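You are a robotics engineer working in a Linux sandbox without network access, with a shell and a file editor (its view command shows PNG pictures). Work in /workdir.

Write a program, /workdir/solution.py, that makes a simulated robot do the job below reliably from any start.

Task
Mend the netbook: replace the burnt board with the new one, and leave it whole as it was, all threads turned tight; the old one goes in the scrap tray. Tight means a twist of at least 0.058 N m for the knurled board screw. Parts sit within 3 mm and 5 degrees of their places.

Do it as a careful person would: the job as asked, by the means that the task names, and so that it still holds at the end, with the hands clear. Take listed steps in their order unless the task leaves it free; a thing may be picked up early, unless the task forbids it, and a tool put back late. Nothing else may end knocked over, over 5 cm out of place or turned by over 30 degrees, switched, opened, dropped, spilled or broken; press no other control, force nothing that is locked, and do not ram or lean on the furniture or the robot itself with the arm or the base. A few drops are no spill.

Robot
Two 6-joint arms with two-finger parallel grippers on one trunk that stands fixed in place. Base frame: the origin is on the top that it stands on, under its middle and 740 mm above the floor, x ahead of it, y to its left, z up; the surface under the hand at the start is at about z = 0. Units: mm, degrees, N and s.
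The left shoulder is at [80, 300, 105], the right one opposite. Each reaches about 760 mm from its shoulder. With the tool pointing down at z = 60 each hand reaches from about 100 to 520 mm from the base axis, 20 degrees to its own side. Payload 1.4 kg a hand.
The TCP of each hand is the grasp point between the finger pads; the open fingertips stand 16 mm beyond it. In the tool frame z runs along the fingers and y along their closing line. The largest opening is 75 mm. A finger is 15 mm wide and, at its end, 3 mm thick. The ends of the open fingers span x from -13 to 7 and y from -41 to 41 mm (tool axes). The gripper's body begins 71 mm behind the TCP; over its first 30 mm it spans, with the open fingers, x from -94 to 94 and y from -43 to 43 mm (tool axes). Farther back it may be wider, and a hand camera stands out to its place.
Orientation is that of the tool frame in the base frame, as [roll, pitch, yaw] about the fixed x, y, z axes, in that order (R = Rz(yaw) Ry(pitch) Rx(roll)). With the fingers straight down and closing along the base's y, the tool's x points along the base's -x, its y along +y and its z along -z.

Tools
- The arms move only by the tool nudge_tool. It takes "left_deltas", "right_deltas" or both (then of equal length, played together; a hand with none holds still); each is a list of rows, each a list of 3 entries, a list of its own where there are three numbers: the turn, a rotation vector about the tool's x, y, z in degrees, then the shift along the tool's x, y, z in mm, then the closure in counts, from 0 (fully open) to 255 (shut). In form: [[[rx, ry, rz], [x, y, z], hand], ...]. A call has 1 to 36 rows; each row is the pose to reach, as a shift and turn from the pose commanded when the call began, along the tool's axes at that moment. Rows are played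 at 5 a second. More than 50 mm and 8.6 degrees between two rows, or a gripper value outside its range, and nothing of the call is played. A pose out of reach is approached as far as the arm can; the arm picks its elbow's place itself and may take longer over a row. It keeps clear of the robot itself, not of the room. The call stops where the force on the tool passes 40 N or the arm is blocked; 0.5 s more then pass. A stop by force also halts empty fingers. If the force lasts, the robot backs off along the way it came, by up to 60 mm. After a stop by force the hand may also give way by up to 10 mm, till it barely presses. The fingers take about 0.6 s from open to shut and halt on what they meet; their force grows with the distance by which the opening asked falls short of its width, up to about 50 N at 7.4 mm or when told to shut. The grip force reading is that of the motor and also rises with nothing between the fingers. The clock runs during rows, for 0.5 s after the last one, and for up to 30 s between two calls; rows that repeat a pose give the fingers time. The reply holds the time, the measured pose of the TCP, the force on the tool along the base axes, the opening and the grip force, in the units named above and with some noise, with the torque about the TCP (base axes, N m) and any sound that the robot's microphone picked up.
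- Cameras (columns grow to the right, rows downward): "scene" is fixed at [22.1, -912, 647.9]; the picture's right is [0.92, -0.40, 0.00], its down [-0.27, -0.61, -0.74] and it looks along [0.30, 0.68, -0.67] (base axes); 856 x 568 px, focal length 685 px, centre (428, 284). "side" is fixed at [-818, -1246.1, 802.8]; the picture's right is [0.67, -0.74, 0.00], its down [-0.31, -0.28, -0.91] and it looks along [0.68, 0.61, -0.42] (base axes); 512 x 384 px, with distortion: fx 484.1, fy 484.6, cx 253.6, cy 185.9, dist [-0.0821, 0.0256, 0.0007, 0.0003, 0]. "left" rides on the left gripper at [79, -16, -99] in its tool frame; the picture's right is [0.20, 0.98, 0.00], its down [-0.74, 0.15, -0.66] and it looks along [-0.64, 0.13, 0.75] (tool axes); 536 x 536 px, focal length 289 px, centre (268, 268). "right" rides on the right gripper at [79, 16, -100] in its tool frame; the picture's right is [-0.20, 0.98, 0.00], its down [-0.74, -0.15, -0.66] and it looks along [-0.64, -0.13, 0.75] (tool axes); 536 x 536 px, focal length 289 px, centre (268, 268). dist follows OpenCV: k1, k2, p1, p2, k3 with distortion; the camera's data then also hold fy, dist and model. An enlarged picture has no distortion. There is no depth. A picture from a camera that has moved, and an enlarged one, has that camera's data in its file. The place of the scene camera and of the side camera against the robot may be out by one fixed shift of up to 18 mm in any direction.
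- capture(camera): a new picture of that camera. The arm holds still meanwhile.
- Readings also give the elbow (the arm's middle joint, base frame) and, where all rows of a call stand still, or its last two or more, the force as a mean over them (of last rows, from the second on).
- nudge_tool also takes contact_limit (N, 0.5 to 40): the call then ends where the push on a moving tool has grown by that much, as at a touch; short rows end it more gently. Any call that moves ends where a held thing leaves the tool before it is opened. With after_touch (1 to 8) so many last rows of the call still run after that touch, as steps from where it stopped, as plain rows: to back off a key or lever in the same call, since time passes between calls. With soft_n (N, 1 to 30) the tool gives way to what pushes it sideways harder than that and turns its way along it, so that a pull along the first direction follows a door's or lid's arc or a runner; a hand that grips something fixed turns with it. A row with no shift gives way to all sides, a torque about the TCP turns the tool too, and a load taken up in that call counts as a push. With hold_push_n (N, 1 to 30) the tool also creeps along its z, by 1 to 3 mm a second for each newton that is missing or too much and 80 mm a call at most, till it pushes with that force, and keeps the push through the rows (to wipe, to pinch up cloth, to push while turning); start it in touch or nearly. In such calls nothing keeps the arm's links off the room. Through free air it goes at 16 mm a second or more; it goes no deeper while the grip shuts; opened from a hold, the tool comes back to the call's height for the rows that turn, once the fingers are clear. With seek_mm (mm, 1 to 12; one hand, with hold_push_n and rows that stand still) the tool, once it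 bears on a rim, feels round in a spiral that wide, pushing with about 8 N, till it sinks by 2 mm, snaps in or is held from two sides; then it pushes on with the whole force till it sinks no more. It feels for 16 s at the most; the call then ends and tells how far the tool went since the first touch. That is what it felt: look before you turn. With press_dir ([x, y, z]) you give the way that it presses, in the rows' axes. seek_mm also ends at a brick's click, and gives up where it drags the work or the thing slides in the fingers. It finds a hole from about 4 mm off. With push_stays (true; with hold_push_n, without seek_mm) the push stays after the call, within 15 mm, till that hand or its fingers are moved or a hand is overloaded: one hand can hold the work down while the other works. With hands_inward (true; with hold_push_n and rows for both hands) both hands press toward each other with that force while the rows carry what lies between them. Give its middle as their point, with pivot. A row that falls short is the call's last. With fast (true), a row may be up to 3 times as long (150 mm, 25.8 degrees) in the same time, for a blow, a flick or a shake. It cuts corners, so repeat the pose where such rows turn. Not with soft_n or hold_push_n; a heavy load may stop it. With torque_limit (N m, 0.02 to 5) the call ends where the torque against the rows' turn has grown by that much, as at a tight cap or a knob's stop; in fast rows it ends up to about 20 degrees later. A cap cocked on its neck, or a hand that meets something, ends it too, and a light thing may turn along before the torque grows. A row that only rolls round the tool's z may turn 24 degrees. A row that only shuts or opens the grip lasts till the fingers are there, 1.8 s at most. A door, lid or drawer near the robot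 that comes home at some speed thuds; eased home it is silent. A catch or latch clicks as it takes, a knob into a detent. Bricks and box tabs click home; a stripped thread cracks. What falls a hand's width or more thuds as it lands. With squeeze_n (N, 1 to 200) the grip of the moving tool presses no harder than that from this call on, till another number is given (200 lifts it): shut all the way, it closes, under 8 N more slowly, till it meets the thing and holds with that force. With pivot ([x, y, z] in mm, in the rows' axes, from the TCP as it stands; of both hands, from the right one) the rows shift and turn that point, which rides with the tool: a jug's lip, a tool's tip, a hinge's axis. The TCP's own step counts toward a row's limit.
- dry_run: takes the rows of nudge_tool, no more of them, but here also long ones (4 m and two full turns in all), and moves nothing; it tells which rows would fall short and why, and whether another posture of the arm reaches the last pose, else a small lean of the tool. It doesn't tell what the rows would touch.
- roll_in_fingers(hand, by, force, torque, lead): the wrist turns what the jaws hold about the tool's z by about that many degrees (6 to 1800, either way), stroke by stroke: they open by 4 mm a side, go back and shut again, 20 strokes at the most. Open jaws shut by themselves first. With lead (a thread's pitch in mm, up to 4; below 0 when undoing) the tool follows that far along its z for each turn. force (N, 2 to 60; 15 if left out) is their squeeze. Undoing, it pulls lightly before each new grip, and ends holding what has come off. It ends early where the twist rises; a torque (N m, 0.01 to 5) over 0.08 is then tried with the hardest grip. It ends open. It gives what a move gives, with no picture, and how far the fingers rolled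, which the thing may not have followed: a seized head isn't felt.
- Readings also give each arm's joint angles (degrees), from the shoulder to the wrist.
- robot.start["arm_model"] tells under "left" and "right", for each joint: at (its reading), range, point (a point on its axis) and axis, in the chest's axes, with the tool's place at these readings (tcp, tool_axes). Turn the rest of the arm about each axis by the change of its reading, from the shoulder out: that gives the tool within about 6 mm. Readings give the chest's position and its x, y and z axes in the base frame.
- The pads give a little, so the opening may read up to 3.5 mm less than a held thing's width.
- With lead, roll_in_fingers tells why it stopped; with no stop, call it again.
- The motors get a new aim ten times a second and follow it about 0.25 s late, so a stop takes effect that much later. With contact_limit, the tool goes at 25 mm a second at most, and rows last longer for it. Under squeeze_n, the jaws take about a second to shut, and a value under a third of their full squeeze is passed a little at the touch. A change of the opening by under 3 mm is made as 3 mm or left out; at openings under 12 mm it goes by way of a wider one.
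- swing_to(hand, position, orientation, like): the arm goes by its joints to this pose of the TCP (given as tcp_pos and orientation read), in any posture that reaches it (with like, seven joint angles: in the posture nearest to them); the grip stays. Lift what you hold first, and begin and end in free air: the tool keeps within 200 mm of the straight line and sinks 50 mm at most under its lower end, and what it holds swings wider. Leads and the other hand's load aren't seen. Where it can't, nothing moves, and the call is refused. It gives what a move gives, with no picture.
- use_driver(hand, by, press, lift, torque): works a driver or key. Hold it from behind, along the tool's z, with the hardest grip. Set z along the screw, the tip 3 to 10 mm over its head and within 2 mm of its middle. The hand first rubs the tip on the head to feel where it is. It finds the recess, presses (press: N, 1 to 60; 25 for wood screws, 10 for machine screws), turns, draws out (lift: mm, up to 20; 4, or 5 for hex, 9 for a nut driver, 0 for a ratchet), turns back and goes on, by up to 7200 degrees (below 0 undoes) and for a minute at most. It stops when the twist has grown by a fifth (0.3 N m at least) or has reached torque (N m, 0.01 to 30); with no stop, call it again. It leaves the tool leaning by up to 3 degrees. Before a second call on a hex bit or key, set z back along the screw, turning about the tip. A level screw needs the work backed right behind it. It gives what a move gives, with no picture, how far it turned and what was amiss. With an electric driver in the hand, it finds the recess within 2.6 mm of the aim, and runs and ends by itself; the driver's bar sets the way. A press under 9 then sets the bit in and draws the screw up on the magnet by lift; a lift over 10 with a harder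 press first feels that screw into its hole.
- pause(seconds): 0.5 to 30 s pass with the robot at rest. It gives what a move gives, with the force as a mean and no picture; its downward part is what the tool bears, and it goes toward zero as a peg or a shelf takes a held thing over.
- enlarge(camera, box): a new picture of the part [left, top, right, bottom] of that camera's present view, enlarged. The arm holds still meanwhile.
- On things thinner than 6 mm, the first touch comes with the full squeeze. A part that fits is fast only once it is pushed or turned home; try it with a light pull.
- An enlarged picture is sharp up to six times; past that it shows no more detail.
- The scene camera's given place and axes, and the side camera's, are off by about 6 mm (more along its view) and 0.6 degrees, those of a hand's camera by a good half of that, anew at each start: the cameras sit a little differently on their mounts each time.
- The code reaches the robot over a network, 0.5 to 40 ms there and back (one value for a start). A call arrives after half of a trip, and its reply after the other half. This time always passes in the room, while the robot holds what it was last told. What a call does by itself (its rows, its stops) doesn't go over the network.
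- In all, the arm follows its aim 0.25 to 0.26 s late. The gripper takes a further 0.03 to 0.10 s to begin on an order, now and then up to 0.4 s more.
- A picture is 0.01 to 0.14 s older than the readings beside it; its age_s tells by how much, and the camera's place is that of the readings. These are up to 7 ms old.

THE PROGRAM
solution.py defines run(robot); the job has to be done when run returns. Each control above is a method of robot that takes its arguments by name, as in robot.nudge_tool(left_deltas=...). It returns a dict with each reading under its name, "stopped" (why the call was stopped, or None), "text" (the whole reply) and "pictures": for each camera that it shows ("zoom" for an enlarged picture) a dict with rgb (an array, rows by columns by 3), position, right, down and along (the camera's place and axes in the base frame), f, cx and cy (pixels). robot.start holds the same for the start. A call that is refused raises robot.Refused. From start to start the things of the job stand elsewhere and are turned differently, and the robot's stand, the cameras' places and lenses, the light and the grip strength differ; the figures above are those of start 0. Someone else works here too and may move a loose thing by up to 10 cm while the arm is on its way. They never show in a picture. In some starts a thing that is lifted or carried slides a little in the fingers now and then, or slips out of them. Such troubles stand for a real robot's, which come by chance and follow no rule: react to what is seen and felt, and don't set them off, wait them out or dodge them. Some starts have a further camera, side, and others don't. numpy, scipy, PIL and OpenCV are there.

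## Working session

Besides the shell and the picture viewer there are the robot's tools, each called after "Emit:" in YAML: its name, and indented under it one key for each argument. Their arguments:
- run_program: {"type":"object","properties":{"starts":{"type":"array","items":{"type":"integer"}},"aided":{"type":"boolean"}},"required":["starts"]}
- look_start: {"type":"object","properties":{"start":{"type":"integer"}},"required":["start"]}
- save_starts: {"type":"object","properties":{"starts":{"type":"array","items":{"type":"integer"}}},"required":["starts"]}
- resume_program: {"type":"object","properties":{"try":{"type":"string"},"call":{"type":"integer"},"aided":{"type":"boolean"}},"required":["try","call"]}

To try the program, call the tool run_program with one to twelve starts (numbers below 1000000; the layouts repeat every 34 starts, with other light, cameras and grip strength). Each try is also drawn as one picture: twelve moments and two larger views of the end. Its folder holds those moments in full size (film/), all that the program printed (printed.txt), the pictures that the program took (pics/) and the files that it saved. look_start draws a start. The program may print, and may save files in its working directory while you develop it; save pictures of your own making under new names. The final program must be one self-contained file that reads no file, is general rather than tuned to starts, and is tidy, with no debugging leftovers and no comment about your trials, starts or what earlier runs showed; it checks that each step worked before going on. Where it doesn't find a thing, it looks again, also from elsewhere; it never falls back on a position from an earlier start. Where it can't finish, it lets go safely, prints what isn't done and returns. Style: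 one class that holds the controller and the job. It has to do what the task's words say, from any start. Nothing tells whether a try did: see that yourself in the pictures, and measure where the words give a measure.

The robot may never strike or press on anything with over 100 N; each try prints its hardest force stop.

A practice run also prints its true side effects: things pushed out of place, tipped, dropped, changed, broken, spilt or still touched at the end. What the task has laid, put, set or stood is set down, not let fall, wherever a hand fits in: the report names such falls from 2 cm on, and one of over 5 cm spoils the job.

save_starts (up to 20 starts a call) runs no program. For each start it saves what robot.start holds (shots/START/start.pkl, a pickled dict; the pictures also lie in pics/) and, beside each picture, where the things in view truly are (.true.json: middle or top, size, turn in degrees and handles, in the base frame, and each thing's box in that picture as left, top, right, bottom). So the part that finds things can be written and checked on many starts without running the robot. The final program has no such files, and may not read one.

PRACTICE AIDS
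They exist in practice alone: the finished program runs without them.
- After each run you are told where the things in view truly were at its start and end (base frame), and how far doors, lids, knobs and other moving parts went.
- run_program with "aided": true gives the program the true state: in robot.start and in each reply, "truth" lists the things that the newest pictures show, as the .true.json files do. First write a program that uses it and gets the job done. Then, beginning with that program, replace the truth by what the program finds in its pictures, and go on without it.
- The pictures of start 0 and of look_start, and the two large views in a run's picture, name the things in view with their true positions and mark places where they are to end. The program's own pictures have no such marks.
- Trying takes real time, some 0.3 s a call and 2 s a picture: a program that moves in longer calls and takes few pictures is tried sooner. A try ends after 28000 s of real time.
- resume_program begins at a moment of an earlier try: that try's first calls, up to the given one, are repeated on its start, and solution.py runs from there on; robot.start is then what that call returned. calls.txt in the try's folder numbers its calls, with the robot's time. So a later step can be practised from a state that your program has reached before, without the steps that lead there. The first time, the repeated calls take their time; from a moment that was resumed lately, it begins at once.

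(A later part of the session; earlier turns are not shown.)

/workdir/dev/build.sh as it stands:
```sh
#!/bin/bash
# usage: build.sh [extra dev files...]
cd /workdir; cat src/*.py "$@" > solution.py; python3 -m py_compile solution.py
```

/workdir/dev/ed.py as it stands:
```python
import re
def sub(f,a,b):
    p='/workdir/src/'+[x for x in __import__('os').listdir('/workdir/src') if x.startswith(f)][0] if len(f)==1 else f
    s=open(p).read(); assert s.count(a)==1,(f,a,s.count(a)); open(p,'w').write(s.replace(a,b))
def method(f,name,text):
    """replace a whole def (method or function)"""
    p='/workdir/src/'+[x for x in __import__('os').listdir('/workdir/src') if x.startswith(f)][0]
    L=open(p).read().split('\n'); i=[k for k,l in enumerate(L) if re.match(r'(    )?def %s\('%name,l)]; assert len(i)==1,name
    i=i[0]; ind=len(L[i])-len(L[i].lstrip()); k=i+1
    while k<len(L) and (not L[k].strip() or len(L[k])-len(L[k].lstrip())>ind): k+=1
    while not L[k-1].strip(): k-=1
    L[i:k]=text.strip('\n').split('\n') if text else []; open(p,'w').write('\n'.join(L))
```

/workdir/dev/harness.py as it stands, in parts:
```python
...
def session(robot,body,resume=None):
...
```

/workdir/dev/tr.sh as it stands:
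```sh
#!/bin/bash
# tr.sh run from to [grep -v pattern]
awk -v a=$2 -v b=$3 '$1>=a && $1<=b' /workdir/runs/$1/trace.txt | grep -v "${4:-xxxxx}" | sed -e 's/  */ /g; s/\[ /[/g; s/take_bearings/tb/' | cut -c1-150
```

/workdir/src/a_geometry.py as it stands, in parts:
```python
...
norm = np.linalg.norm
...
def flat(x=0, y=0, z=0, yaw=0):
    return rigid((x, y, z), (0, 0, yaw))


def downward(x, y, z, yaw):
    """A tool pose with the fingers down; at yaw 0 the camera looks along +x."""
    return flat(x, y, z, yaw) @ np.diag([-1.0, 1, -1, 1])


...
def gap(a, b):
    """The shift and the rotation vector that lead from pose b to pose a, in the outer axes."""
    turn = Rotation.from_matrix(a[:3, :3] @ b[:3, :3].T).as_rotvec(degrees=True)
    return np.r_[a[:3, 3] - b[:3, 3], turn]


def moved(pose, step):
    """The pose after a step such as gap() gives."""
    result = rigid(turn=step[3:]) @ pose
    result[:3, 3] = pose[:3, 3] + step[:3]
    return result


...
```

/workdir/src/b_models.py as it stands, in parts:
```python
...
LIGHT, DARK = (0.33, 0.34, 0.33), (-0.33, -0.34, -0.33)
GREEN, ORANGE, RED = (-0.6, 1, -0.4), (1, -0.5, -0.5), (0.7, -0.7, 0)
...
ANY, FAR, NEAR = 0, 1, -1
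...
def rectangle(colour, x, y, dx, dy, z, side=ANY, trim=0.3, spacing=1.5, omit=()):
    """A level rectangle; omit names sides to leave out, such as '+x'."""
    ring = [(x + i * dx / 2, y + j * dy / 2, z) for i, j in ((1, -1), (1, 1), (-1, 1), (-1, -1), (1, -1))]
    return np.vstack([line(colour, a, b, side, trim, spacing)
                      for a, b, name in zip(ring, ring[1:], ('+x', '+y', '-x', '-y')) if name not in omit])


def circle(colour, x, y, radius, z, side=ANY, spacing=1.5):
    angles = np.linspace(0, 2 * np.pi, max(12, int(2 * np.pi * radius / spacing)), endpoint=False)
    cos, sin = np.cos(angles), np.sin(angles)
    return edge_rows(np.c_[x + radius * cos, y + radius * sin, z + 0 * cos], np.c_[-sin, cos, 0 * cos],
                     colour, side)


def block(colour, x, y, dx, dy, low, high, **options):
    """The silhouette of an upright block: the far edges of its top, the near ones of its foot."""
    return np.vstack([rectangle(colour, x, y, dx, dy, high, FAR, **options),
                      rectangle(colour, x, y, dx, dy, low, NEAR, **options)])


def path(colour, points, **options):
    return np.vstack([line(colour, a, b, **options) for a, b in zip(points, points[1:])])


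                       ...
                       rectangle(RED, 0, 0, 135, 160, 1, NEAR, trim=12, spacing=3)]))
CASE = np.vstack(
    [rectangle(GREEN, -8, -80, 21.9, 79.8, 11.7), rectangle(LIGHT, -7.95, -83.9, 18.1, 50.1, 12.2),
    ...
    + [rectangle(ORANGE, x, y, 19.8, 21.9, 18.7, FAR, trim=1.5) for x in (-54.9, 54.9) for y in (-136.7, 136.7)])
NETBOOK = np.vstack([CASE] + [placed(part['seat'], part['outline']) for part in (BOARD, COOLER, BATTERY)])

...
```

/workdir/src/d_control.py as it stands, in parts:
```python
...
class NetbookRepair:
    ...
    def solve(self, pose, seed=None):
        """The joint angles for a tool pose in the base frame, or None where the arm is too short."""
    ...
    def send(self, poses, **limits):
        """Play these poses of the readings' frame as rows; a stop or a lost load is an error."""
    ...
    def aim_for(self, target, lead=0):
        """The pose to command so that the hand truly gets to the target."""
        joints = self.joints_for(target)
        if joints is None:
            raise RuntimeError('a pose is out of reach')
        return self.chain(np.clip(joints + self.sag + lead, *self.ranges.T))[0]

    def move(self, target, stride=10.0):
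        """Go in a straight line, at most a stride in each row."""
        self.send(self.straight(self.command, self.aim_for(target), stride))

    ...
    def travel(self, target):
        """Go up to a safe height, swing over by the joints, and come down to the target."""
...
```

```bash
cd /workdir; cat > /tmp/e.py <<'E'
exec(open('/workdir/dev/ed.py').read())
s=open('/workdir/src/b_models.py').read()
old=s[s.index('CASE = np.vstack('):s.index('NETBOOK = ')]
new='''GUIDE = np.array([(27.7, 83.5), (14.55, 83.5), (14.55, 80.35), (24.55, 80.35), (24.55, 70.35), (27.7, 70.35),
                  (27.7, 83.5)])
CASE = np.vstack(
    [rectangle(GREEN, -8, -80, 21.9, 79.8, 11.7), rectangle(LIGHT, -7.95, -83.9, 18.1, 50.1, 12.2),
     rectangle(LIGHT, 1.07, 0, 175.95, 256, 10.35, FAR, trim=3, spacing=4),
     rectangle(DARK, 1.1, 0, 182, 261.8, 15.3, FAR, trim=3, spacing=4, omit=['-y'])]
    + [path(DARK, [(x, y, z) for x, y in (GUIDE * (i, j) + (-54.75, 9.85))[::i * j]], side=side, trim=0.5)
       for i in (-1, 1) for j in (-1, 1) for z, side in ((14.75, FAR), (10.45, NEAR))]
    + [block(DARK, -72, y, 22, 28, 11.4, 14.15, trim=1.5, omit=['-x', outer]) for y, outer in ((-110, '-y'), (110, '+y'))]
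    + [circle(LIGHT, -71.75, y, 8, 15.45) for y in (-109.7, 109.7)]
    + [rectangle(ORANGE, x, y, 19.8, 21.4, 18.7, FAR, trim=1.5) for x in (-55, 55) for y in (-136.9, 136.9)])
'''
sub('b',old,new)
E
python3 /tmp/e.py
cat > dev/x7.py <<'E'
def body(j):
    j.travel(flat(*j.shoulder,0,10)@downward(270,0,90,20)); j.send([j.command]*2)
    rng=np.random.default_rng(1); P0=j.hand; out={}
    def lead_rule(a,b,dead=0.0):
        def f(target):
            needed=j.solve(j.aim_for(target),j.joints)-j.sag-j.joints; drag=j.lag-j.sag
            lead=np.where(drag*needed>0,a*drag,b*drag)*(abs(needed)>=dead)
            j.send([j.aim_for(target,np.clip(lead,-1.5,1.5))])
        return f
    def dither(amp,rep,g):
        def f(target):
            drag=j.lag-j.sag; lead=g*drag*(f.n>0); f.n+=1
            d=np.array([1,1,-1,1,1,1])*amp
            j.send([j.aim_for(target,lead+d*k) for k in (1,-.7,.45,-.2) for _ in range(rep)]+[j.aim_for(target,lead)])
        return f
    S=dict(old=lead_rule(1,-.5,.03),lin=lead_rule(.55,.55),mix=lead_rule(.8,.2),one=lead_rule(1,.5),zero=lead_rule(0,0),d1=dither(.6,1,.7),d2=dither(.5,2,.7))
    for rep in range(24):
        for name,f in S.items():
            f.n=0
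            T=moved(P0,np.r_[rng.uniform(-15,15,3),0,0,rng.uniform(-10,10)]); j.move(T,8); T=moved(T,np.r_[rng.uniform(-1,1,3),0,0,0]); e=[]
            for k in range(5):
                f(T); e.append(gap(T,j.hand))
            out.setdefault(name,[]).append(e)
    for name,e in out.items():
        m=norm(np.array(e)[...,:2],axis=2); print(name,np.median(m,axis=0),np.percentile(m,90,axis=0),'best',np.percentile(m.min(axis=1),[50,90,100]))
def run(robot): session(robot,body)
E
dev/build.sh dev/harness.py dev/x7.py
```

```text
(no output)
```

Emit:
run_program:
  starts: [0,1,2]
  aided: true

```text
start 0: the program ran to its end; ended at 1084 s after 1010 calls; force stops 0; side effects: none; picture: runs/021_start0/film.png
truly, at the start (base frame, mm): new board middle [408.0, 28.0, 16.0], turned -103.0 degrees; knurled board screw middle [403.0, -167.0, 19.0], turned -90.0 degrees; knurled board screw middle [336.0, -167.0, 19.0], turned -90.0 degrees; knurled board screw middle [336.0, -272.0, 19.0], turned -90.0 degrees; netbook cooler middle [382.0, -303.0, 20.0], turned -90.0 degrees; netbook battery middle [289.0, -257.0, 18.0], turned -90.0 degrees; burnt board middle [366.0, -219.0, 21.0], turned -90.0 degrees; scrap top [354.0, -526.0, 4.0], turned -112.0 degrees; red power plug middle [292.0, 223.0, 6.0], turned 180.0 degrees; netbook leaflet middle [595.0, -293.0, 133.0], turned -94.0 degrees; yellow network plug middle [327.0, 167.0, 7.0], turned 180.0 degrees; wiring chart middle [603.0, 375.0, 133.0], turned -90.0 degrees; black power plug middle [222.0, 218.0, 6.0], turned 180.0 degrees; green data plug middle [257.0, 163.0, 5.0], turned 180.0 degrees; scrap tray middle [354.0, -526.0, 13.0], turned -112.0 degrees; blue data plug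 middle [187.0, 173.0, 5.0], turned 180.0 degrees
truly, at the end (base frame, mm): new board middle [408.0, 28.0, 16.0], turned -103.0 degrees; knurled board screw middle [403.0, -167.0, 19.0], turned -90.0 degrees; knurled board screw middle [336.0, -167.0, 19.0], turned -90.0 degrees; knurled board screw middle [336.0, -272.0, 19.0], turned -90.0 degrees; netbook cooler middle [382.0, -303.0, 20.0], turned -90.0 degrees; netbook battery middle [289.0, -257.0, 18.0], turned -90.0 degrees; burnt board middle [366.0, -219.0, 21.0], turned -90.0 degrees; scrap top [354.0, -526.0, 4.0], turned -112.0 degrees; red power plug middle [292.0, 223.0, 6.0], turned 180.0 degrees; yellow network plug middle [327.0, 167.0, 7.0], turned 180.0 degrees; wiring chart middle [603.0, 375.0, 133.0], turned -90.0 degrees; black power plug middle [222.0, 218.0, 6.0], turned 180.0 degrees; green data plug middle [257.0, 163.0, 5.0], turned 180.0 degrees; netbook leaflet middle [595.0, -293.0, 133.0], turned -94.0 degrees; foam pad middle [395.0, -2.0, 5.0], turned -79.0 degrees; blue data plug middle [187.0, 173.0, 5.0], turned 180.0 degrees
old [0.82 0.77 0.62 0.69 0.73] [1.22 1.87 1.32 1.42 1.14] best [0.34 0.58 0.66]
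lin [0.78 0.77 0.69 0.69 0.54] [1.24 1.05 1.13 1.06 0.93] best [0.39 0.73 0.78]
mix [0.5  0.64 0.53 0.53 0.52] [1.05 1.03 0.89 1.07 1.05] best [0.32 0.44 0.66]
one [0.64 0.59 0.62 0.53 0.62] [1.23 0.92 0.93 0.97 1.02] best [0.3  0.48 0.6 ]
zero [1.13 1.21 1.21 1.23 1.23] [2.   2.03 2.03 2.07 2.07] best [1.09 2.   2.89]
d1 [1.08 0.6  0.48 0.58 0.65] [1.7  1.04 0.95 0.96 1.01] best [0.29 0.48 0.65]
d2 [1.21 0.53 0.82 0.62 0.62] [1.74 0.79 1.1  1.15 0.77] best [0.29 0.56 0.71]
real time 524 cpu 7

start 1: the program ran to its end; ended at 1102 s after 1010 calls; force stops 0; side effects: none; picture: runs/021_start1/film.png
truly, at the start (base frame, mm): new board middle [288.0, 55.0, 17.0], turned 157.0 degrees; knurled board screw middle [353.0, -167.0, 19.0], turned -90.0 degrees; knurled board screw middle [286.0, -167.0, 19.0], turned -90.0 degrees; knurled board screw middle [286.0, -272.0, 19.0], turned -90.0 degrees; netbook cooler middle [332.0, -303.0, 20.0], turned -90.0 degrees; netbook battery middle [239.0, -257.0, 18.0], turned -90.0 degrees; burnt board middle [316.0, -219.0, 21.0], turned -90.0 degrees; scrap top [238.0, -520.0, 4.0], turned -76.0 degrees; netbook leaflet middle [532.0, -240.0, 133.0], turned -89.0 degrees; wiring chart middle [553.0, 375.0, 133.0], turned -90.0 degrees; red power plug middle [242.0, 223.0, 6.0], turned 180.0 degrees; yellow network plug middle [277.0, 167.0, 7.0], turned 180.0 degrees; green data plug middle [207.0, 163.0, 5.0], turned 180.0 degrees; black power plug middle [172.0, 218.0, 6.0], turned 180.0 degrees; scrap tray middle [238.0, -520.0, 13.0], turned -76.0 degrees; foam pad middle [338.0, -21.0, 5.0], turned -116.0 degrees
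truly, at the end (base frame, mm): new board middle [288.0, 55.0, 17.0], turned 157.0 degrees; knurled board screw middle [353.0, -167.0, 19.0], turned -90.0 degrees; knurled board screw middle [286.0, -167.0, 19.0], turned -90.0 degrees; knurled board screw middle [286.0, -272.0, 19.0], turned -90.0 degrees; netbook cooler middle [332.0, -303.0, 20.0], turned -90.0 degrees; netbook battery middle [239.0, -257.0, 18.0], turned -90.0 degrees; burnt board middle [316.0, -219.0, 21.0], turned -90.0 degrees; scrap top [238.0, -520.0, 4.0], turned -76.0 degrees; wiring chart middle [553.0, 375.0, 133.0], turned -90.0 degrees; netbook leaflet middle [532.0, -240.0, 133.0], turned -89.0 degrees; red power plug middle [242.0, 223.0, 6.0], turned 180.0 degrees; yellow network plug middle [277.0, 167.0, 7.0], turned 180.0 degrees; foam pad middle [338.0, -21.0, 5.0], turned -116.0 degrees; green data plug middle [207.0, 163.0, 5.0], turned 180.0 degrees; black power plug middle [172.0, 218.0, 6.0], turned 180.0 degrees; scrap tray middle [238.0, -520.0, 13.0], turned -76.0 degrees
old [0.55 0.78 1.02 1.07 1.04] [1.18 1.77 2.09 1.48 1.86] best [0.32 0.59 0.76]
lin [0.74 0.63 0.61 0.65 0.53] [1.41 1.1  1.11 1.08 1.22] best [0.39 0.83 1.07]
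mix [0.77 0.6  0.82 0.55 0.71] [1.37 1.24 1.08 1.16 1.08] best [0.31 0.61 0.88]
one [0.63 0.56 0.66 0.54 0.49] [1.01 0.89 1.21 0.91 1.06] best [0.25 0.41 0.56]
zero [1.57 1.57 1.52 1.53 1.53] [2.44 2.41 2.41 2.41 2.38] best [1.52 2.38 2.44]
d1 [1.31 0.81 0.7  0.74 0.7 ] [1.77 1.14 1.18 1.19 1.18] best [0.39 0.67 0.99]
d2 [1.17 0.9  0.67 0.7  0.93] [1.56 1.51 1.1  1.22 1.32] best [0.47 0.63 0.69]
real time 539 cpu 7

start 2: the program ran to its end; ended at 1120 s after 1010 calls; force stops 0; side effects: none; picture: runs/021_start2/film.png
truly, at the start (base frame, mm): new board middle [446.0, -6.0, 16.0], turned 157.0 degrees; knurled board screw middle [353.0, -217.0, 19.0], turned -90.0 degrees; knurled board screw middle [286.0, -217.0, 19.0], turned -90.0 degrees; knurled board screw middle [286.0, -322.0, 19.0], turned -90.0 degrees; netbook cooler middle [332.0, -353.0, 20.0], turned -90.0 degrees; netbook battery middle [239.0, -307.0, 18.0], turned -90.0 degrees; burnt board middle [316.0, -269.0, 21.0], turned -90.0 degrees; scrap top [351.0, -561.0, 4.0], turned -88.0 degrees; wiring chart middle [553.0, 325.0, 133.0], turned -90.0 degrees; netbook leaflet middle [540.0, -382.0, 133.0], turned -91.0 degrees; yellow network plug middle [277.0, 117.0, 7.0], turned 180.0 degrees; foam pad middle [444.0, -59.0, 5.0], turned -94.0 degrees; scrap tray middle [351.0, -561.0, 13.0], turned -88.0 degrees
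truly, at the end (base frame, mm): new board middle [446.0, -6.0, 16.0], turned 157.0 degrees; knurled board screw middle [353.0, -217.0, 19.0], turned -90.0 degrees; knurled board screw middle [286.0, -217.0, 19.0], turned -90.0 degrees; knurled board screw middle [286.0, -322.0, 19.0], turned -90.0 degrees; netbook cooler middle [332.0, -353.0, 20.0], turned -90.0 degrees; netbook battery middle [239.0, -307.0, 18.0], turned -90.0 degrees; burnt board middle [316.0, -269.0, 21.0], turned -90.0 degrees; scrap top [351.0, -561.0, 4.0], turned -88.0 degrees; wiring chart middle [553.0, 325.0, 133.0], turned -90.0 degrees; foam pad middle [444.0, -59.0, 5.0], turned -94.0 degrees; netbook leaflet middle [540.0, -382.0, 133.0], turned -91.0 degrees; yellow network plug middle [277.0, 117.0, 7.0], turned 180.0 degrees; scrap tray middle [351.0, -561.0, 13.0], turned -88.0 degrees
old [0.71 0.81 1.   0.83 0.8 ] [1.35 1.88 2.59 1.41 1.61] best [0.38 0.79 1.01]
lin [1.01 1.02 0.75 0.71 0.73] [1.47 1.71 1.28 1.16 1.19] best [0.5  1.   1.16]
mix [0.75 0.72 0.76 0.57 0.54] [1.33 1.   1.17 0.96 1.18] best [0.31 0.59 0.77]
one [0.66 0.46 0.53 0.54 0.79] [1.79 0.84 1.19 1.32 1.09] best [0.27 0.48 0.58]
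zero [1.42 1.43 1.44 1.46 1.46] [2.39 2.39 2.39 2.2  2.2 ] best [1.42 2.2  2.99]
d1 [1.17 0.61 0.58 0.53 0.66] [2.6  1.   1.19 0.98 1.02] best [0.22 0.52 0.72]
d2 [1.16 0.59 0.69 0.67 0.61] [2.54 1.39 0.97 1.28 1.06] best [0.3  0.54 0.67]
real time 533 cpu 7
```

```bash
cd /workdir; dev/tr.sh 017_start0 1095 1175 | head -70; dev/tr.sh 017_start0 570 600
```

```text
1095 refit cooler 260/0.89 [0. 0. -0.01 0.03 0.03 0.02] at [44.67 -61.85 20.28 0.31 -0.44]
1095 tb 359/0.89 [0.01 0.33 0.24 -0.02 -0.03 0.06] at [46.18 -61.57 37.58 0.35 -0.15]
1097 refit cooler 260/0.89 [0.01 -0. -0.01 0. -0.03 -0. ] at [45.04 -62. 18.86 0.17 0.02]
1097 tb 357/0.89 [-0.07 -0.92 -0.45 -0.04 -0.03 -0.3 ] at [46.4 -62.84 35.49 0.57 -0.05]
1099 refit cooler 259/0.89 [0. -0. -0.01 -0. 0.02 -0.01] at [45.75 -62.28 19.45 0.2 -0.19]
1099 tb 359/0.89 [0.2 -0.75 0.11 0.04 -0.01 -0.02] at [47.42 -62.92 36.64 0.59 0.04]
1101 refit cooler 261/0.89 [0.01 0. -0.01 0. -0.03 0.01] at [45.56 -62.6 18.45 0.36 0.41]
1101 tb 360/0.90 [-0.4 0.05 -0.29 -0.02 0.1 0.03] at [46.5 -62.49 35.26 0.41 0.66]
1101 line_up calls 7 [-0.05 0.54 1.83 0.03 0.26 -0.44]
1108 press (4, 12) calls 7 [-0.07 0.57 -6.29] F [4.4, -0.8, 8.6] over 2.7 
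1109 refit cooler 261/0.89 [0.02 -0. -0.02 0.01 -0. 0.01] at [45.08 -61.99 11.86 0.26 0.64]
1109 tb 355/0.91 [0.18 -0.07 0.89 -0.03 -0.09 -0.02] at [46.61 -61.98 29.86 0.45 0.84]
1113 !! snap None
1120 press (22, 6) calls 11 [-3.24 -0.49 -7.14] F [2.3, -0.7, 29.7] over 11.9 snap
1121 refit cooler 263/0.90 [-0.14 -0. 0.22 0.08 0.8 -0.02] at [41.75 -62.59 5.84 0.95 0.62]
1121 tb 127/0.33 300/0.76 [3.59 1.6 3.69 -2.2 0.61 -0.11] at [46.96 -60.87 26.41 2.92 0.76]
1122 !! pop None
1122 travel [46.34 -61.91 53.9 0.73 0.23] miss [-0.45 1.06 0.7 ] lag [0.14 0.05 0.04 -0.05 0.03 0.19] F [2.2, 0.4, 0.4]
1123 refit cooler 255/0.87 [0.01 0.01 0.06 -0.1 -0.51 -0.03] at [45.48 -63.06 36.36 0.6 0.1 ]
1123 tb 369/0.91 [0.52 1.13 -0.67 0.05 0.32 -0.05] at [47.31 -61.85 52.53 0.54 0.31]
1125 refit cooler 261/0.89 [0.04 -0. -0.04 0.05 0.01 0.06] at [45.29 -62.67 20.97 0.26 0.02]
1125 tb 354/0.89 [-0.05 -0.02 0.18 -0.06 -0.08 -0.04] at [46.62 -62.62 38.03 0.64 0.16]
1127 refit cooler 260/0.89 [0.03 -0.01 -0.04 0.02 -0.02 -0. ] at [45.37 -62.05 19.23 0.07 0.07]
1127 tb 360/0.89 [0.18 -0.69 -0.05 0.06 0.06 -0.09] at [46.99 -62.65 36.08 0.45 0.18]
1129 refit cooler 261/0.89 [-0.01 0. 0.01 -0.01 0.01 0. ] at [45.2 -61.78 19.22 0.21 0.19]
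1129 tb 362/0.90 [-0.23 -0.85 -0.45 -0. -0.01 -0.18] at [46.47 -62.55 35.66 0.47 0.2 ]
1129 line_up calls 5 [-0.04 0.62 1.24 0.01 -0.2 -0. ]
1135 press (4, 12) calls 6 [0.11 0.38 -7.14] F [4.7, -0.3, 8.8] over 2.3 
1136 refit cooler 264/0.90 [0.01 0. -0.01 0. -0.01 -0.01] at [45.16 -62.28 11.62 0.12 -0. ]
1136 tb 350/0.91 [0.06 -0.03 1.13 0.05 -0.07 0.05] at [46.64 -62.21 29.64 0.52 0.24]
1140 !! snap None
1147 press (22, 6) calls 11 [-3.44 -0.74 -7.07] F [2.6, 0.9, 29.6] over 11.6 snap
1148 refit cooler 261/0.89 [-0.08 -0.01 0.11 -0. 0.52 -0.02] at [41.6 -63.02 5.79 0.85 -0.07]
1148 tb 105/0.27 295/0.75 [3.8 2.03 3.64 -2.29 0.61 -0.09] at [46.99 -60.92 26.21 2.83 0.07]
1149 !! pop None
1149 travel [46.35 -61.92 53.8 0.71 0.21] miss [-1.76 0.32 0.12] lag [-0.08 -0.47 0.78 -0.56 -0.14 0.11] F [4.0, -0.4, 0.6]
1150 refit cooler 255/0.87 [-0.02 0. 0.07 -0.09 -0.39 -0.01] at [46.68 -62.36 36.96 0.3 0.23]
1150 tb 370/0.92 [0.34 0.11 -0.35 0.14 0.35 -0.2 ] at [48.45 -62.12 53.33 0.46 0.26]
1152 refit cooler 259/0.89 [0.02 0. -0.02 0.04 0.03 0.02] at [45.68 -61.63 20.11 0.23 0.14]
1152 tb 354/0.89 [0.05 -0.07 0.25 -0.03 -0.03 -0.11] at [47.24 -61.61 37.09 0.49 0.25]
1154 refit cooler 262/0.90 [0.02 -0. -0.02 0.01 -0.02 0. ] at [44.99 -62.04 18.49 0.03 -0.16]
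1154 tb 356/0.88 [0.2 0.7 -0.81 -0.02 -0.06 0.21] at [46.61 -61.27 34.44 0.5 0.26]
1156 refit cooler 261/0.89 [0. -0. 0. 0.01 0.01 0. ] at [45.02 -62.11 19.28 0.09 -0.04]
1156 tb 353/0.88 [-0.08 0.41 -0.41 0. 0.07 0.03] at [46.36 -61.62 35.63 0.46 0.19]
1156 line_up calls 5 [0.08 -0.31 1.12 0.02 0.02 0.02]
1163 press (4, 12) calls 7 [-0.09 -0.75 -7.14] F [3.4, 0.7, 7.3] over 1.2 
1164 refit cooler 263/0.90 [-0. -0. 0.01 -0.02 0. -0.02] at [44.89 -62.44 11.74 0.22 -0.13]
1164 tb 356/0.92 [0.06 0.23 1.05 -0.02 -0.04 0.01] at [46.32 -62.15 29.53 0.62 0.1 ]
1169 !! snap None
1175 press (22, 6) calls 11 [-2.76 0.86 -6.73] F [3.4, -0.1, 30.1] over 10.9 snap
571 refit new board 273/0.75 [-0.14 -0.11 -0.2 -0.06 0.08 -0.07] at [35.54 47.28 25.02 0.09 -0.13]
571 tb 52/0.51 [0.36 -0.07 -0.72 -0.17 0.2 -0.01] at [44.03 48.96 42.57 0.53 -90.2 ]
573 refit new board 279/0.77 [0.02 0.01 0.01 0.03 -0.02 0.02] at [34.61 48.18 22.39 0.37 -0.03]
573 tb 77/0.64 [1.14 -1.05 0.03 -0.02 0.33 0. ] at [43.95 48.93 40.63 0.96 -90.1 ]
575 refit new board 284/0.78 [-0.01 -0.01 0.01 -0.05 0.02 0.01] at [34.29 47.72 21.69 0.02 0.16]
575 tb 87/0.67 [-0.63 0.3 0.09 -0.22 -0.26 0.07] at [41.75 49.81 40.05 0.05 -89.86]
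577 refit new board 275/0.76 [-0.01 0.01 -0.02 0.07 -0.01 -0.01] at [35.33 46.92 22.76 0.25 -0.08]
577 tb 86/0.80 [0.73 -1.19 -1.55 0.17 0.82 0.24] at [44.17 47.59 39.47 1.11 -89.9 ]
579 refit new board 279/0.77 [0.02 -0. 0.03 -0.03 0.01 0.01] at [34.54 47.62 22.02 0.36 -0.14]
579 tb 84/0.65 [0.1 0.66 0.36 -0.08 -0.18 -0.24] at [42.83 50.05 40.58 0.42 -90.45]
579 line_up calls 9 [0.25 -0.28 0.67 0.16 -0.17 0.37]
587 press (4, 12) calls 8 [0.29 -0.59 -8.97] F [3.1, 0.0, 6.0] over 2.0 
588 refit new board 267/0.74 [-0.18 0.03 0.35 -0. 1.31 0.02] at [34.85 47.73 13.72 1.29 -0.35]
588 tb 91/0.76 [0.41 0.83 0.6 0.14 -0.06 -0.13] at [43.52 50.3 32.22 0.2 -90.59]
589 press (2, 6) calls 1 [-0.1 0.47 -0.51] F [-0.1, -2.0, 12.0] over 3.0 
590 refit new board 266/0.73 [-0.07 -0.03 -0.03 0.06 0.14 -0.04] at [35.1 49.07 13.77 1.36 -0.52]
590 tb 87/0.71 [0.09 -0.58 0.42 0.01 -0.06 -0.02] at [43.5 50.2 32.13 0.16 -90.6 ]
594 tb 110/0.64 [-0.53 1.09 -1.15 -0.01 0.01 0.16] at [44.33 50.18 60.34 0.17 -90.54]
594 refit new board 289/0.73 [-0.49 0.73 0.17 -0.08 -0.19 0.24] at [35.14 48.53 14.9 1.02 -0.4 ]
594 ## checkpoint after fitting the new board t 607.6
594 ==== setting screw 1
595 travel [-39.64 236.48 48.9 0. 51.38] miss [-1.05 -0.32 -2.08] lag [0.05 0.16 0.29 -0.21 0.06 -0.32] F [1.7, 1.2, 1.6]
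597 tb 98/0.93 [0.55 2.59 -1.15 -0.17 0.01 0.2 ] at [-38.04 239.18 49.63 0.17 51.18]
599 tb 100/0.99 [-0.59 1.28 -1.03 -1.33 -0.37 -0.3 ] at [-40.23 237.81 43.32 1.48 50.88]
599 line_up calls 3 [0.6 -1.34 1.58 1.47 0.16 0.51]
600 see_head 56/1.00 56/1.00 [-0.27 0.2 -1.36 -0. 0. -43.06] at [-40.35 236.13 22.34 0. -43.06] grip 
```

```bash
cd /workdir; grep -n " R \| S \| O \|!!" runs/020_start1/trace.txt | sed -e 's/  */ /g; s/np.float64//g' | cut -c1-190 | sed -e 's/\([0-9]\.[0-9][0-9]\)[0-9]*/\1/g' | head -60; grep -n "pop" -B12 -A3 runs/017_start1/trace.txt | sed -e 's/  */ /g' | cut -c1-140 | head -50
```

```text
8:552 R ((142.59), (-82.40)) [ 5.69 100.15 34.44 0.63 -81.56] 8.0 Mz 0.09 F [4.6, 3.9, -0.7] 609.5
9:553 R ((-82.40), (142.59)) [ 6.4 101.09 34.99 0.17 142.34] 19.0 Mz -0.06 F [2.6, 3.2, 0.2] 612.8
12:555 R ((142.59), (-82.40)) [ 5.29 100.11 33.87 0.49 -82.01] 8.0 Mz 0.07 F [5.7, 4.8, -0.1] 618.0
13:556 R ((-82.40), (142.59)) [ 6.17 100.78 35.66 0.08 142.29] 19.0 Mz -0.07 F [2.4, 2.4, 0.0] 621.4
17:560 R ((142.59), (-82.40)) [ 5.75 100.3 34.69 0.22 -81.74] 8.0 Mz 0.07 F [4.9, 1.5, 1.3] 627.0
18:561 R ((-82.40), (142.59)) [ 5.5 100.56 34.86 0.05 142.36] 19.0 Mz -0.08 F [2.7, 2.2, 1.0] 630.3
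21:563 R ((142.59), (-82.40)) [ 5.24 99.6 33.86 0.18 -82.1 ] 8.0 Mz 0.05 F [4.8, 2.1, 1.4] 636.0
22:564 R ((-82.40), (142.59)) [ 5.76 99.67 33.15 0.21 142.6 ] 19.0 Mz -0.05 F [3.6, 3.2, -0.2] 639.3
25:566 R ((142.59), (-82.40)) [ 5.75 100.44 32.57 0.25 -82.27] 8.0 Mz 0.05 F [5.2, 3.8, -0.3] 645.7
26:567 R ((-82.40), (142.59)) [ 5.79 99.81 33.59 0.14 142.43] 19.0 Mz -0.08 F [3.4, 2.2, 0.1] 649.2
29:569 R ((142.59), (-82.40)) [ 5.13 99.91 33.24 0.47 -81.74] 8.0 Mz 0.04 F [0.5, -0.3, 0.7] 654.9
30:570 R ((-82.40), (142.59)) [ 5.83 100.09 33.67 0.14 142.46] 19.0 Mz -0.07 F [1.8, 3.7, -0.3] 657.8
33:572 R ((142.59), (-82.40)) [ 5.58 100.4 32.79 0.7 -81.73] 8.0 Mz 0.09 F [0.9, 1.2, -0.5] 663.0
34:573 R ((-82.40), (142.59)) [ 5.83 100.36 33.03 0.17 142.27] 19.0 Mz -0.05 F [3.6, 2.5, -0.1] 666.0
37:575 R ((142.59), (-82.40)) [ 5.87 100.21 32.71 0.67 -81.92] 8.0 Mz 0.07 F [4.9, 3.9, 1.0] 672.0
38:576 R ((-82.40), (142.59)) [ 6.26 99.96 33.01 0.09 142.38] 19.0 Mz -0.06 F [2.9, 3.9, -0.8] 675.3
41:578 R ((142.59), (-82.40)) [ 5.16 100.18 32.29 0.22 -81.95] 8.0 Mz 0.1 F [-2.9, -2.1, 0.0] 681.5
42:579 R ((-82.40), (142.59)) [ 5.86 101.04 33.8 0.22 142.55] 19.0 Mz -0.07 F [0.6, 1.3, 0.2] 684.9
45:581 !! None stopped in row 14 (right hand): the torque grew by the amount asked; the commanded pose is now the measured one
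47:581 R ((142.59), (-82.40)) [ 4.73 101.12 32.98 0.4 -31.51] 8.0 Mz -0.12 F [-2.1, -1.2, 0.1] 690.0
48:582 S [ 4.73 101.12 32.98 0.4 -31.51] -0.09 [0. 0. 0. 0. 0. 0.]
49:583 S [ 4.73 101.12 32.98 0.4 -31.51] -0.09 [0. 0. 0. 0. 0. 0.]
50:584 S [ 4.73 101.12 32.97 0.4 -31.41] -0.07 [-0.01 -0.01 0.01 -0. -0. 0.09]
51:585 S [ 4.73 101.02 32.97 0.4 -31.41] -0.09 [ 0.01 -0. 0. 0. -0. 0.11]
52:586 O [ 4.73 100.42 33.07 0.39 -30.91] -0.06 [ 0.07 -0.01 0.03 -0.02 -0. 0.67]
53:587 R ((-30.90), (142.59)) [ 5.37 99.58 33.45 0.04 143.19] 19.0 Mz -0.08 F [2.3, 1.7, -0.4] 696.1
57:590 R ((142.59), (136.59)) [ 4.95 99.67 33.37 0.09 137.74] 19.0 Mz 0.06 F [-2.4, -2.7, -0.7] 697.2
58:591 R ((136.59), (130.59)) [ 6. 99.82 33.1 0.2 131.84] 19.0 Mz 0.07 F [-3.5, -2.8, -0.5] 698.1
59:592 R ((130.59), (124.59)) [ 5.26 99.57 33.38 0.2 125.95] 19.0 Mz 0.05 F [-0.7, -1.5, 0.2] 699.0
60:593 R ((124.59), (118.59)) [ 5.93 100.03 33.03 0.2 119.85] 19.0 Mz 0.05 F [-3.0, -2.3, -1.1] 700.0
61:594 R ((118.59), (112.59)) [ 6.3 100.59 33.2 0.23 114.15] 19.0 Mz 0.08 F [-3.5, -2.6, -1.9] 700.9
62:595 R ((112.59), (106.59)) [ 5.78 100.95 33.37 0.26 108.15] 19.0 Mz 0.07 F [-3.0, -1.8, -0.4] 701.8
63:596 R ((106.59), (100.59)) [ 4.99 100. 33.46 0.3 102.74] 8.0 Mz 0.14 F [-3.8, -1.7, -0.5] 702.9
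64:597 R ((100.59), (94.59)) [ 5. 99.86 33.45 0.22 96.94] 8.0 Mz 0.2 F [1.5, 0.3, 0.9] 704.1
65:598 R ((94.59), (88.59)) [ 4.82 100.02 33.64 0.33 90.74] 8.0 Mz 0.17 F [-3.1, -2.8, 0.7] 705.0
66:599 R ((88.59), (82.59)) [ 4.86 99.88 33.55 0.42 84.94] 8.0 Mz 0.2 F [-4.6, -1.0, -0.4] 705.9
67:600 R ((82.59), (76.59)) [ 4.78 100.33 33.54 0.45 79.24] 8.0 Mz 0.27 F [4.5, 2.7, 1.4] 706.8
68:601 R ((76.59), (70.59)) [ 4.94 99.89 33.45 0.2 73.34] 8.0 Mz 0.23 F [-3.2, -3.6, 0.1] 707.8
69:602 R ((70.59), (64.59)) [ 4.8 99.84 33.57 0.57 67.14] 8.0 Mz 0.26 F [-6.0, -2.3, 0.5] 708.7
70:603 R ((64.59), (58.59)) [ 4.87 99.89 33.59 0.37 61.24] 8.0 Mz 0.22 F [-2.4, -1.2, 0.9] 709.6
71:604 R ((58.59), (52.59)) [ 4.65 99.74 33.31 0.53 54.74] 8.0 Mz 0.22 F [-6.5, -2.8, -2.4] 710.8
72:605 R ((52.59), (46.59)) [ 4.63 99.68 33.35 0.52 48.94] 8.0 Mz 0.12 F [-5.6, -3.4, -0.1] 711.7
73:606 R ((46.59), (40.59)) [ 4.82 99.91 33.28 0.43 43.04] 8.0 Mz 0.22 F [-2.4, -2.1, 0.1] 712.6
74:607 R ((40.59), (34.59)) [ 4.71 99.74 33.32 0.41 37.24] 8.0 Mz 0.29 F [-5.0, -1.7, -1.0] 713.5
75:608 R ((34.59), (28.59)) [ 4.71 99.76 33.27 0.47 31.44] 8.0 Mz 0.29 F [-5.5, -1.2, -1.2] 714.5
76:609 R ((28.59), (22.59)) [ 4.61 99.98 33.11 0.38 25.64] 8.0 Mz 0.28 F [-1.3, -0.4, -0.9] 715.4
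77:610 R ((22.59), (16.59)) [ 4.82 99.89 33.16 0.53 19.54] 8.0 Mz 0.29 F [0.2, 1.4, -0.5] 716.3
78:611 R ((16.59), (10.59)) [ 4.53 100.1 33.53 0.41 13.34] 8.0 Mz 0.25 F [3.7, 3.8, 0.7] 717.2
79:612 R ((10.59), (4.59)) [ 4.85 100.39 33.49 0.29 7.24] 8.0 Mz 0.2 F [3.4, 2.3, -0.2] 718.2
80:613 R ((4.59), (-1.40)) [ 5.16 100.38 33.65 0.2 0.94] 8.0 Mz 0.15 F [-1.7, 0.6, 0.2] 719.1
81:614 R ((-1.40), (-7.40)) [ 5.57 100.26 33.3 0.38 -4.86] 8.0 Mz 0.18 F [3.2, 2.7, 0.5] 720.0
82:615 R ((-7.40), (-13.40)) [ 5.68 99.94 33.27 0.24 -10.56] 8.0 Mz 0.31 F [2.2, 3.5, 0.5] 721.0
60-60 refit battery 194/0.85 [-0.07 -0.01 0.1 0.15 0.05 0.1 ] at [-55.07 9.99 10.1 0.16 0.1 ]
61-62 take_bearings 610/0.74 [ 0.04 0.51 -0.09 -0.11 -0.1 0.1 ] at [-56.53 8.42 48.91 0.07 -89.71]
62-62 refit battery 193/0.85 [ 0.01 0. -0.03 -0.09 -0.03 -0.03] at [-55.07 9.99 10.06 0.06 0.07]
63-64 take_bearings 620/0.75 [ 0.29 0.18 0.05 -0.01 0.08 0.11] at [-55.43 8.39 46.88 0.09 -89.7 ]
64-64 refit battery 191/0.84 [-0.02 0. 0. 0.05 0.07 0.01] at [-55.09 9.99 10.06 0.14 0.09]
65-64 line_up calls 3 [ 0.39 -0.14 0.78 0.17 0.15 -0.22]
66-66 take_bearings 525/0.74 [-0.19 0.1 -0.18 -0.03 -0.08 -0.12] at [-55.98 7.57 31.9 0.17 -89.92]
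67-66 refit battery 185/0.81 [ 0. 0.05 0.02 -0.09 0.06 -0.03] at [-55.08 10.04 10.09 0.15 0.05]
68-68 take_bearings 514/0.73 [ 0.09 -0.74 -0.08 -0.05 0.07 -0.1 ] at [-55.6 8.04 31.41 0.24 -89.92]
69-68 refit battery 180/0.80 [-0.01 0.05 0.04 0.07 0.06 -0.01] at [-55.09 10.09 10.13 0.23 0.05]
70-68 line_up calls 3 [ 0.59 0.31 1.31 0.04 -0.02 -0.03]
71-69 hold battery 47.9 32.0
72:70 !! pop None
73-71 refit battery 175/0.82 [-0.27 0.01 -0.38 -0.17 -0.08 0.08] at [-56.7 10.1 21.21 0.25 0.13]
74-71 take_bearings 393/0.78 [ 0.26 0.1 -0.18 -0.01 -0.02 -0.1 ] at [-56.24 8.36 43.28 0.42 -89.93]
75-71 free_place [-131.78 206.9 0. 0. 174. ] 21.995827
--
82-83 travel [ 46.7 -62. 62.1 0. -0. ] miss [ 0.76 1.78 -1.15] lag [ 0.06 0.31 0.03 -0.18 -0.21 0.6 ] F [-4.3, -0.1, 0.4]
83-84 take_bearings 466/0.88 [ 0.02 -0.19 0.53 -0.04 0.2 -0.07] at [ 45.96 -63.97 63.78 0.22 0.52]
84-84 refit cooler 311/0.91 [ 0.07 0.06 -0.11 -0.08 -0.37 0.02] at [ 45.07 -61.94 11.89 0.38 0.02]
85-86 take_bearings 710/0.89 [ 0.22 1.06 -0.05 0.09 0.04 0.22] at [ 45.43 -63.02 45.53 0.31 0.34]
86-86 refit cooler 306/0.91 [-0.03 -0.01 0.06 -0.02 -0.01 0.02] at [ 45.04 -61.95 11.95 0.39 0.04]
87-88 take_bearings 705/0.89 [-0.11 -1.06 0.18 0. -0.01 -0.21] at [ 45.6 -62.25 44.51 0.25 0.13]
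88-88 refit cooler 304/0.91 [-0.01 0. 0.01 0. 0. -0.01] at [ 45.03 -61.95 11.97 0.39 0.02]
89-88 line_up calls 3 [ 1.02 0.34 0.57 0.12 -0.25 -0.1 ]
90-90 take_bearings 656/0.89 [ 0.24 0.47 0.09 -0.03 -0.1 0.08] at [ 46.28 -62.3 29.59 0.49 0.11]
91-90 refit cooler 289/0.90 [-0.01 -0. 0.02 -0.02 0. 0.01] at [ 45.03 -61.95 11.99 0.39 0.03]
92-90 line_up calls 1 [ 0.33 0.38 0.51 0.13 0.05 -0.08]
93-91 hold cooler 51.3 31.6
94:92 !! pop None
95-93 refit cooler 255/0.88 [ 0.27 0.52 0.24 -0.11 0.02 0.23] at [ 44.66 -61.53 23.33 0.42 0.16]
96-93 take_bearings 355/0.87 [ 0.01 -0.13 -0.43 0.09 0.04 -0.03] at [ 45.05 -61.61 39.75 0.23 0.19]
97-93 free_place [-223.87 -321.93 0. 0. -15. ] 22.824425
```

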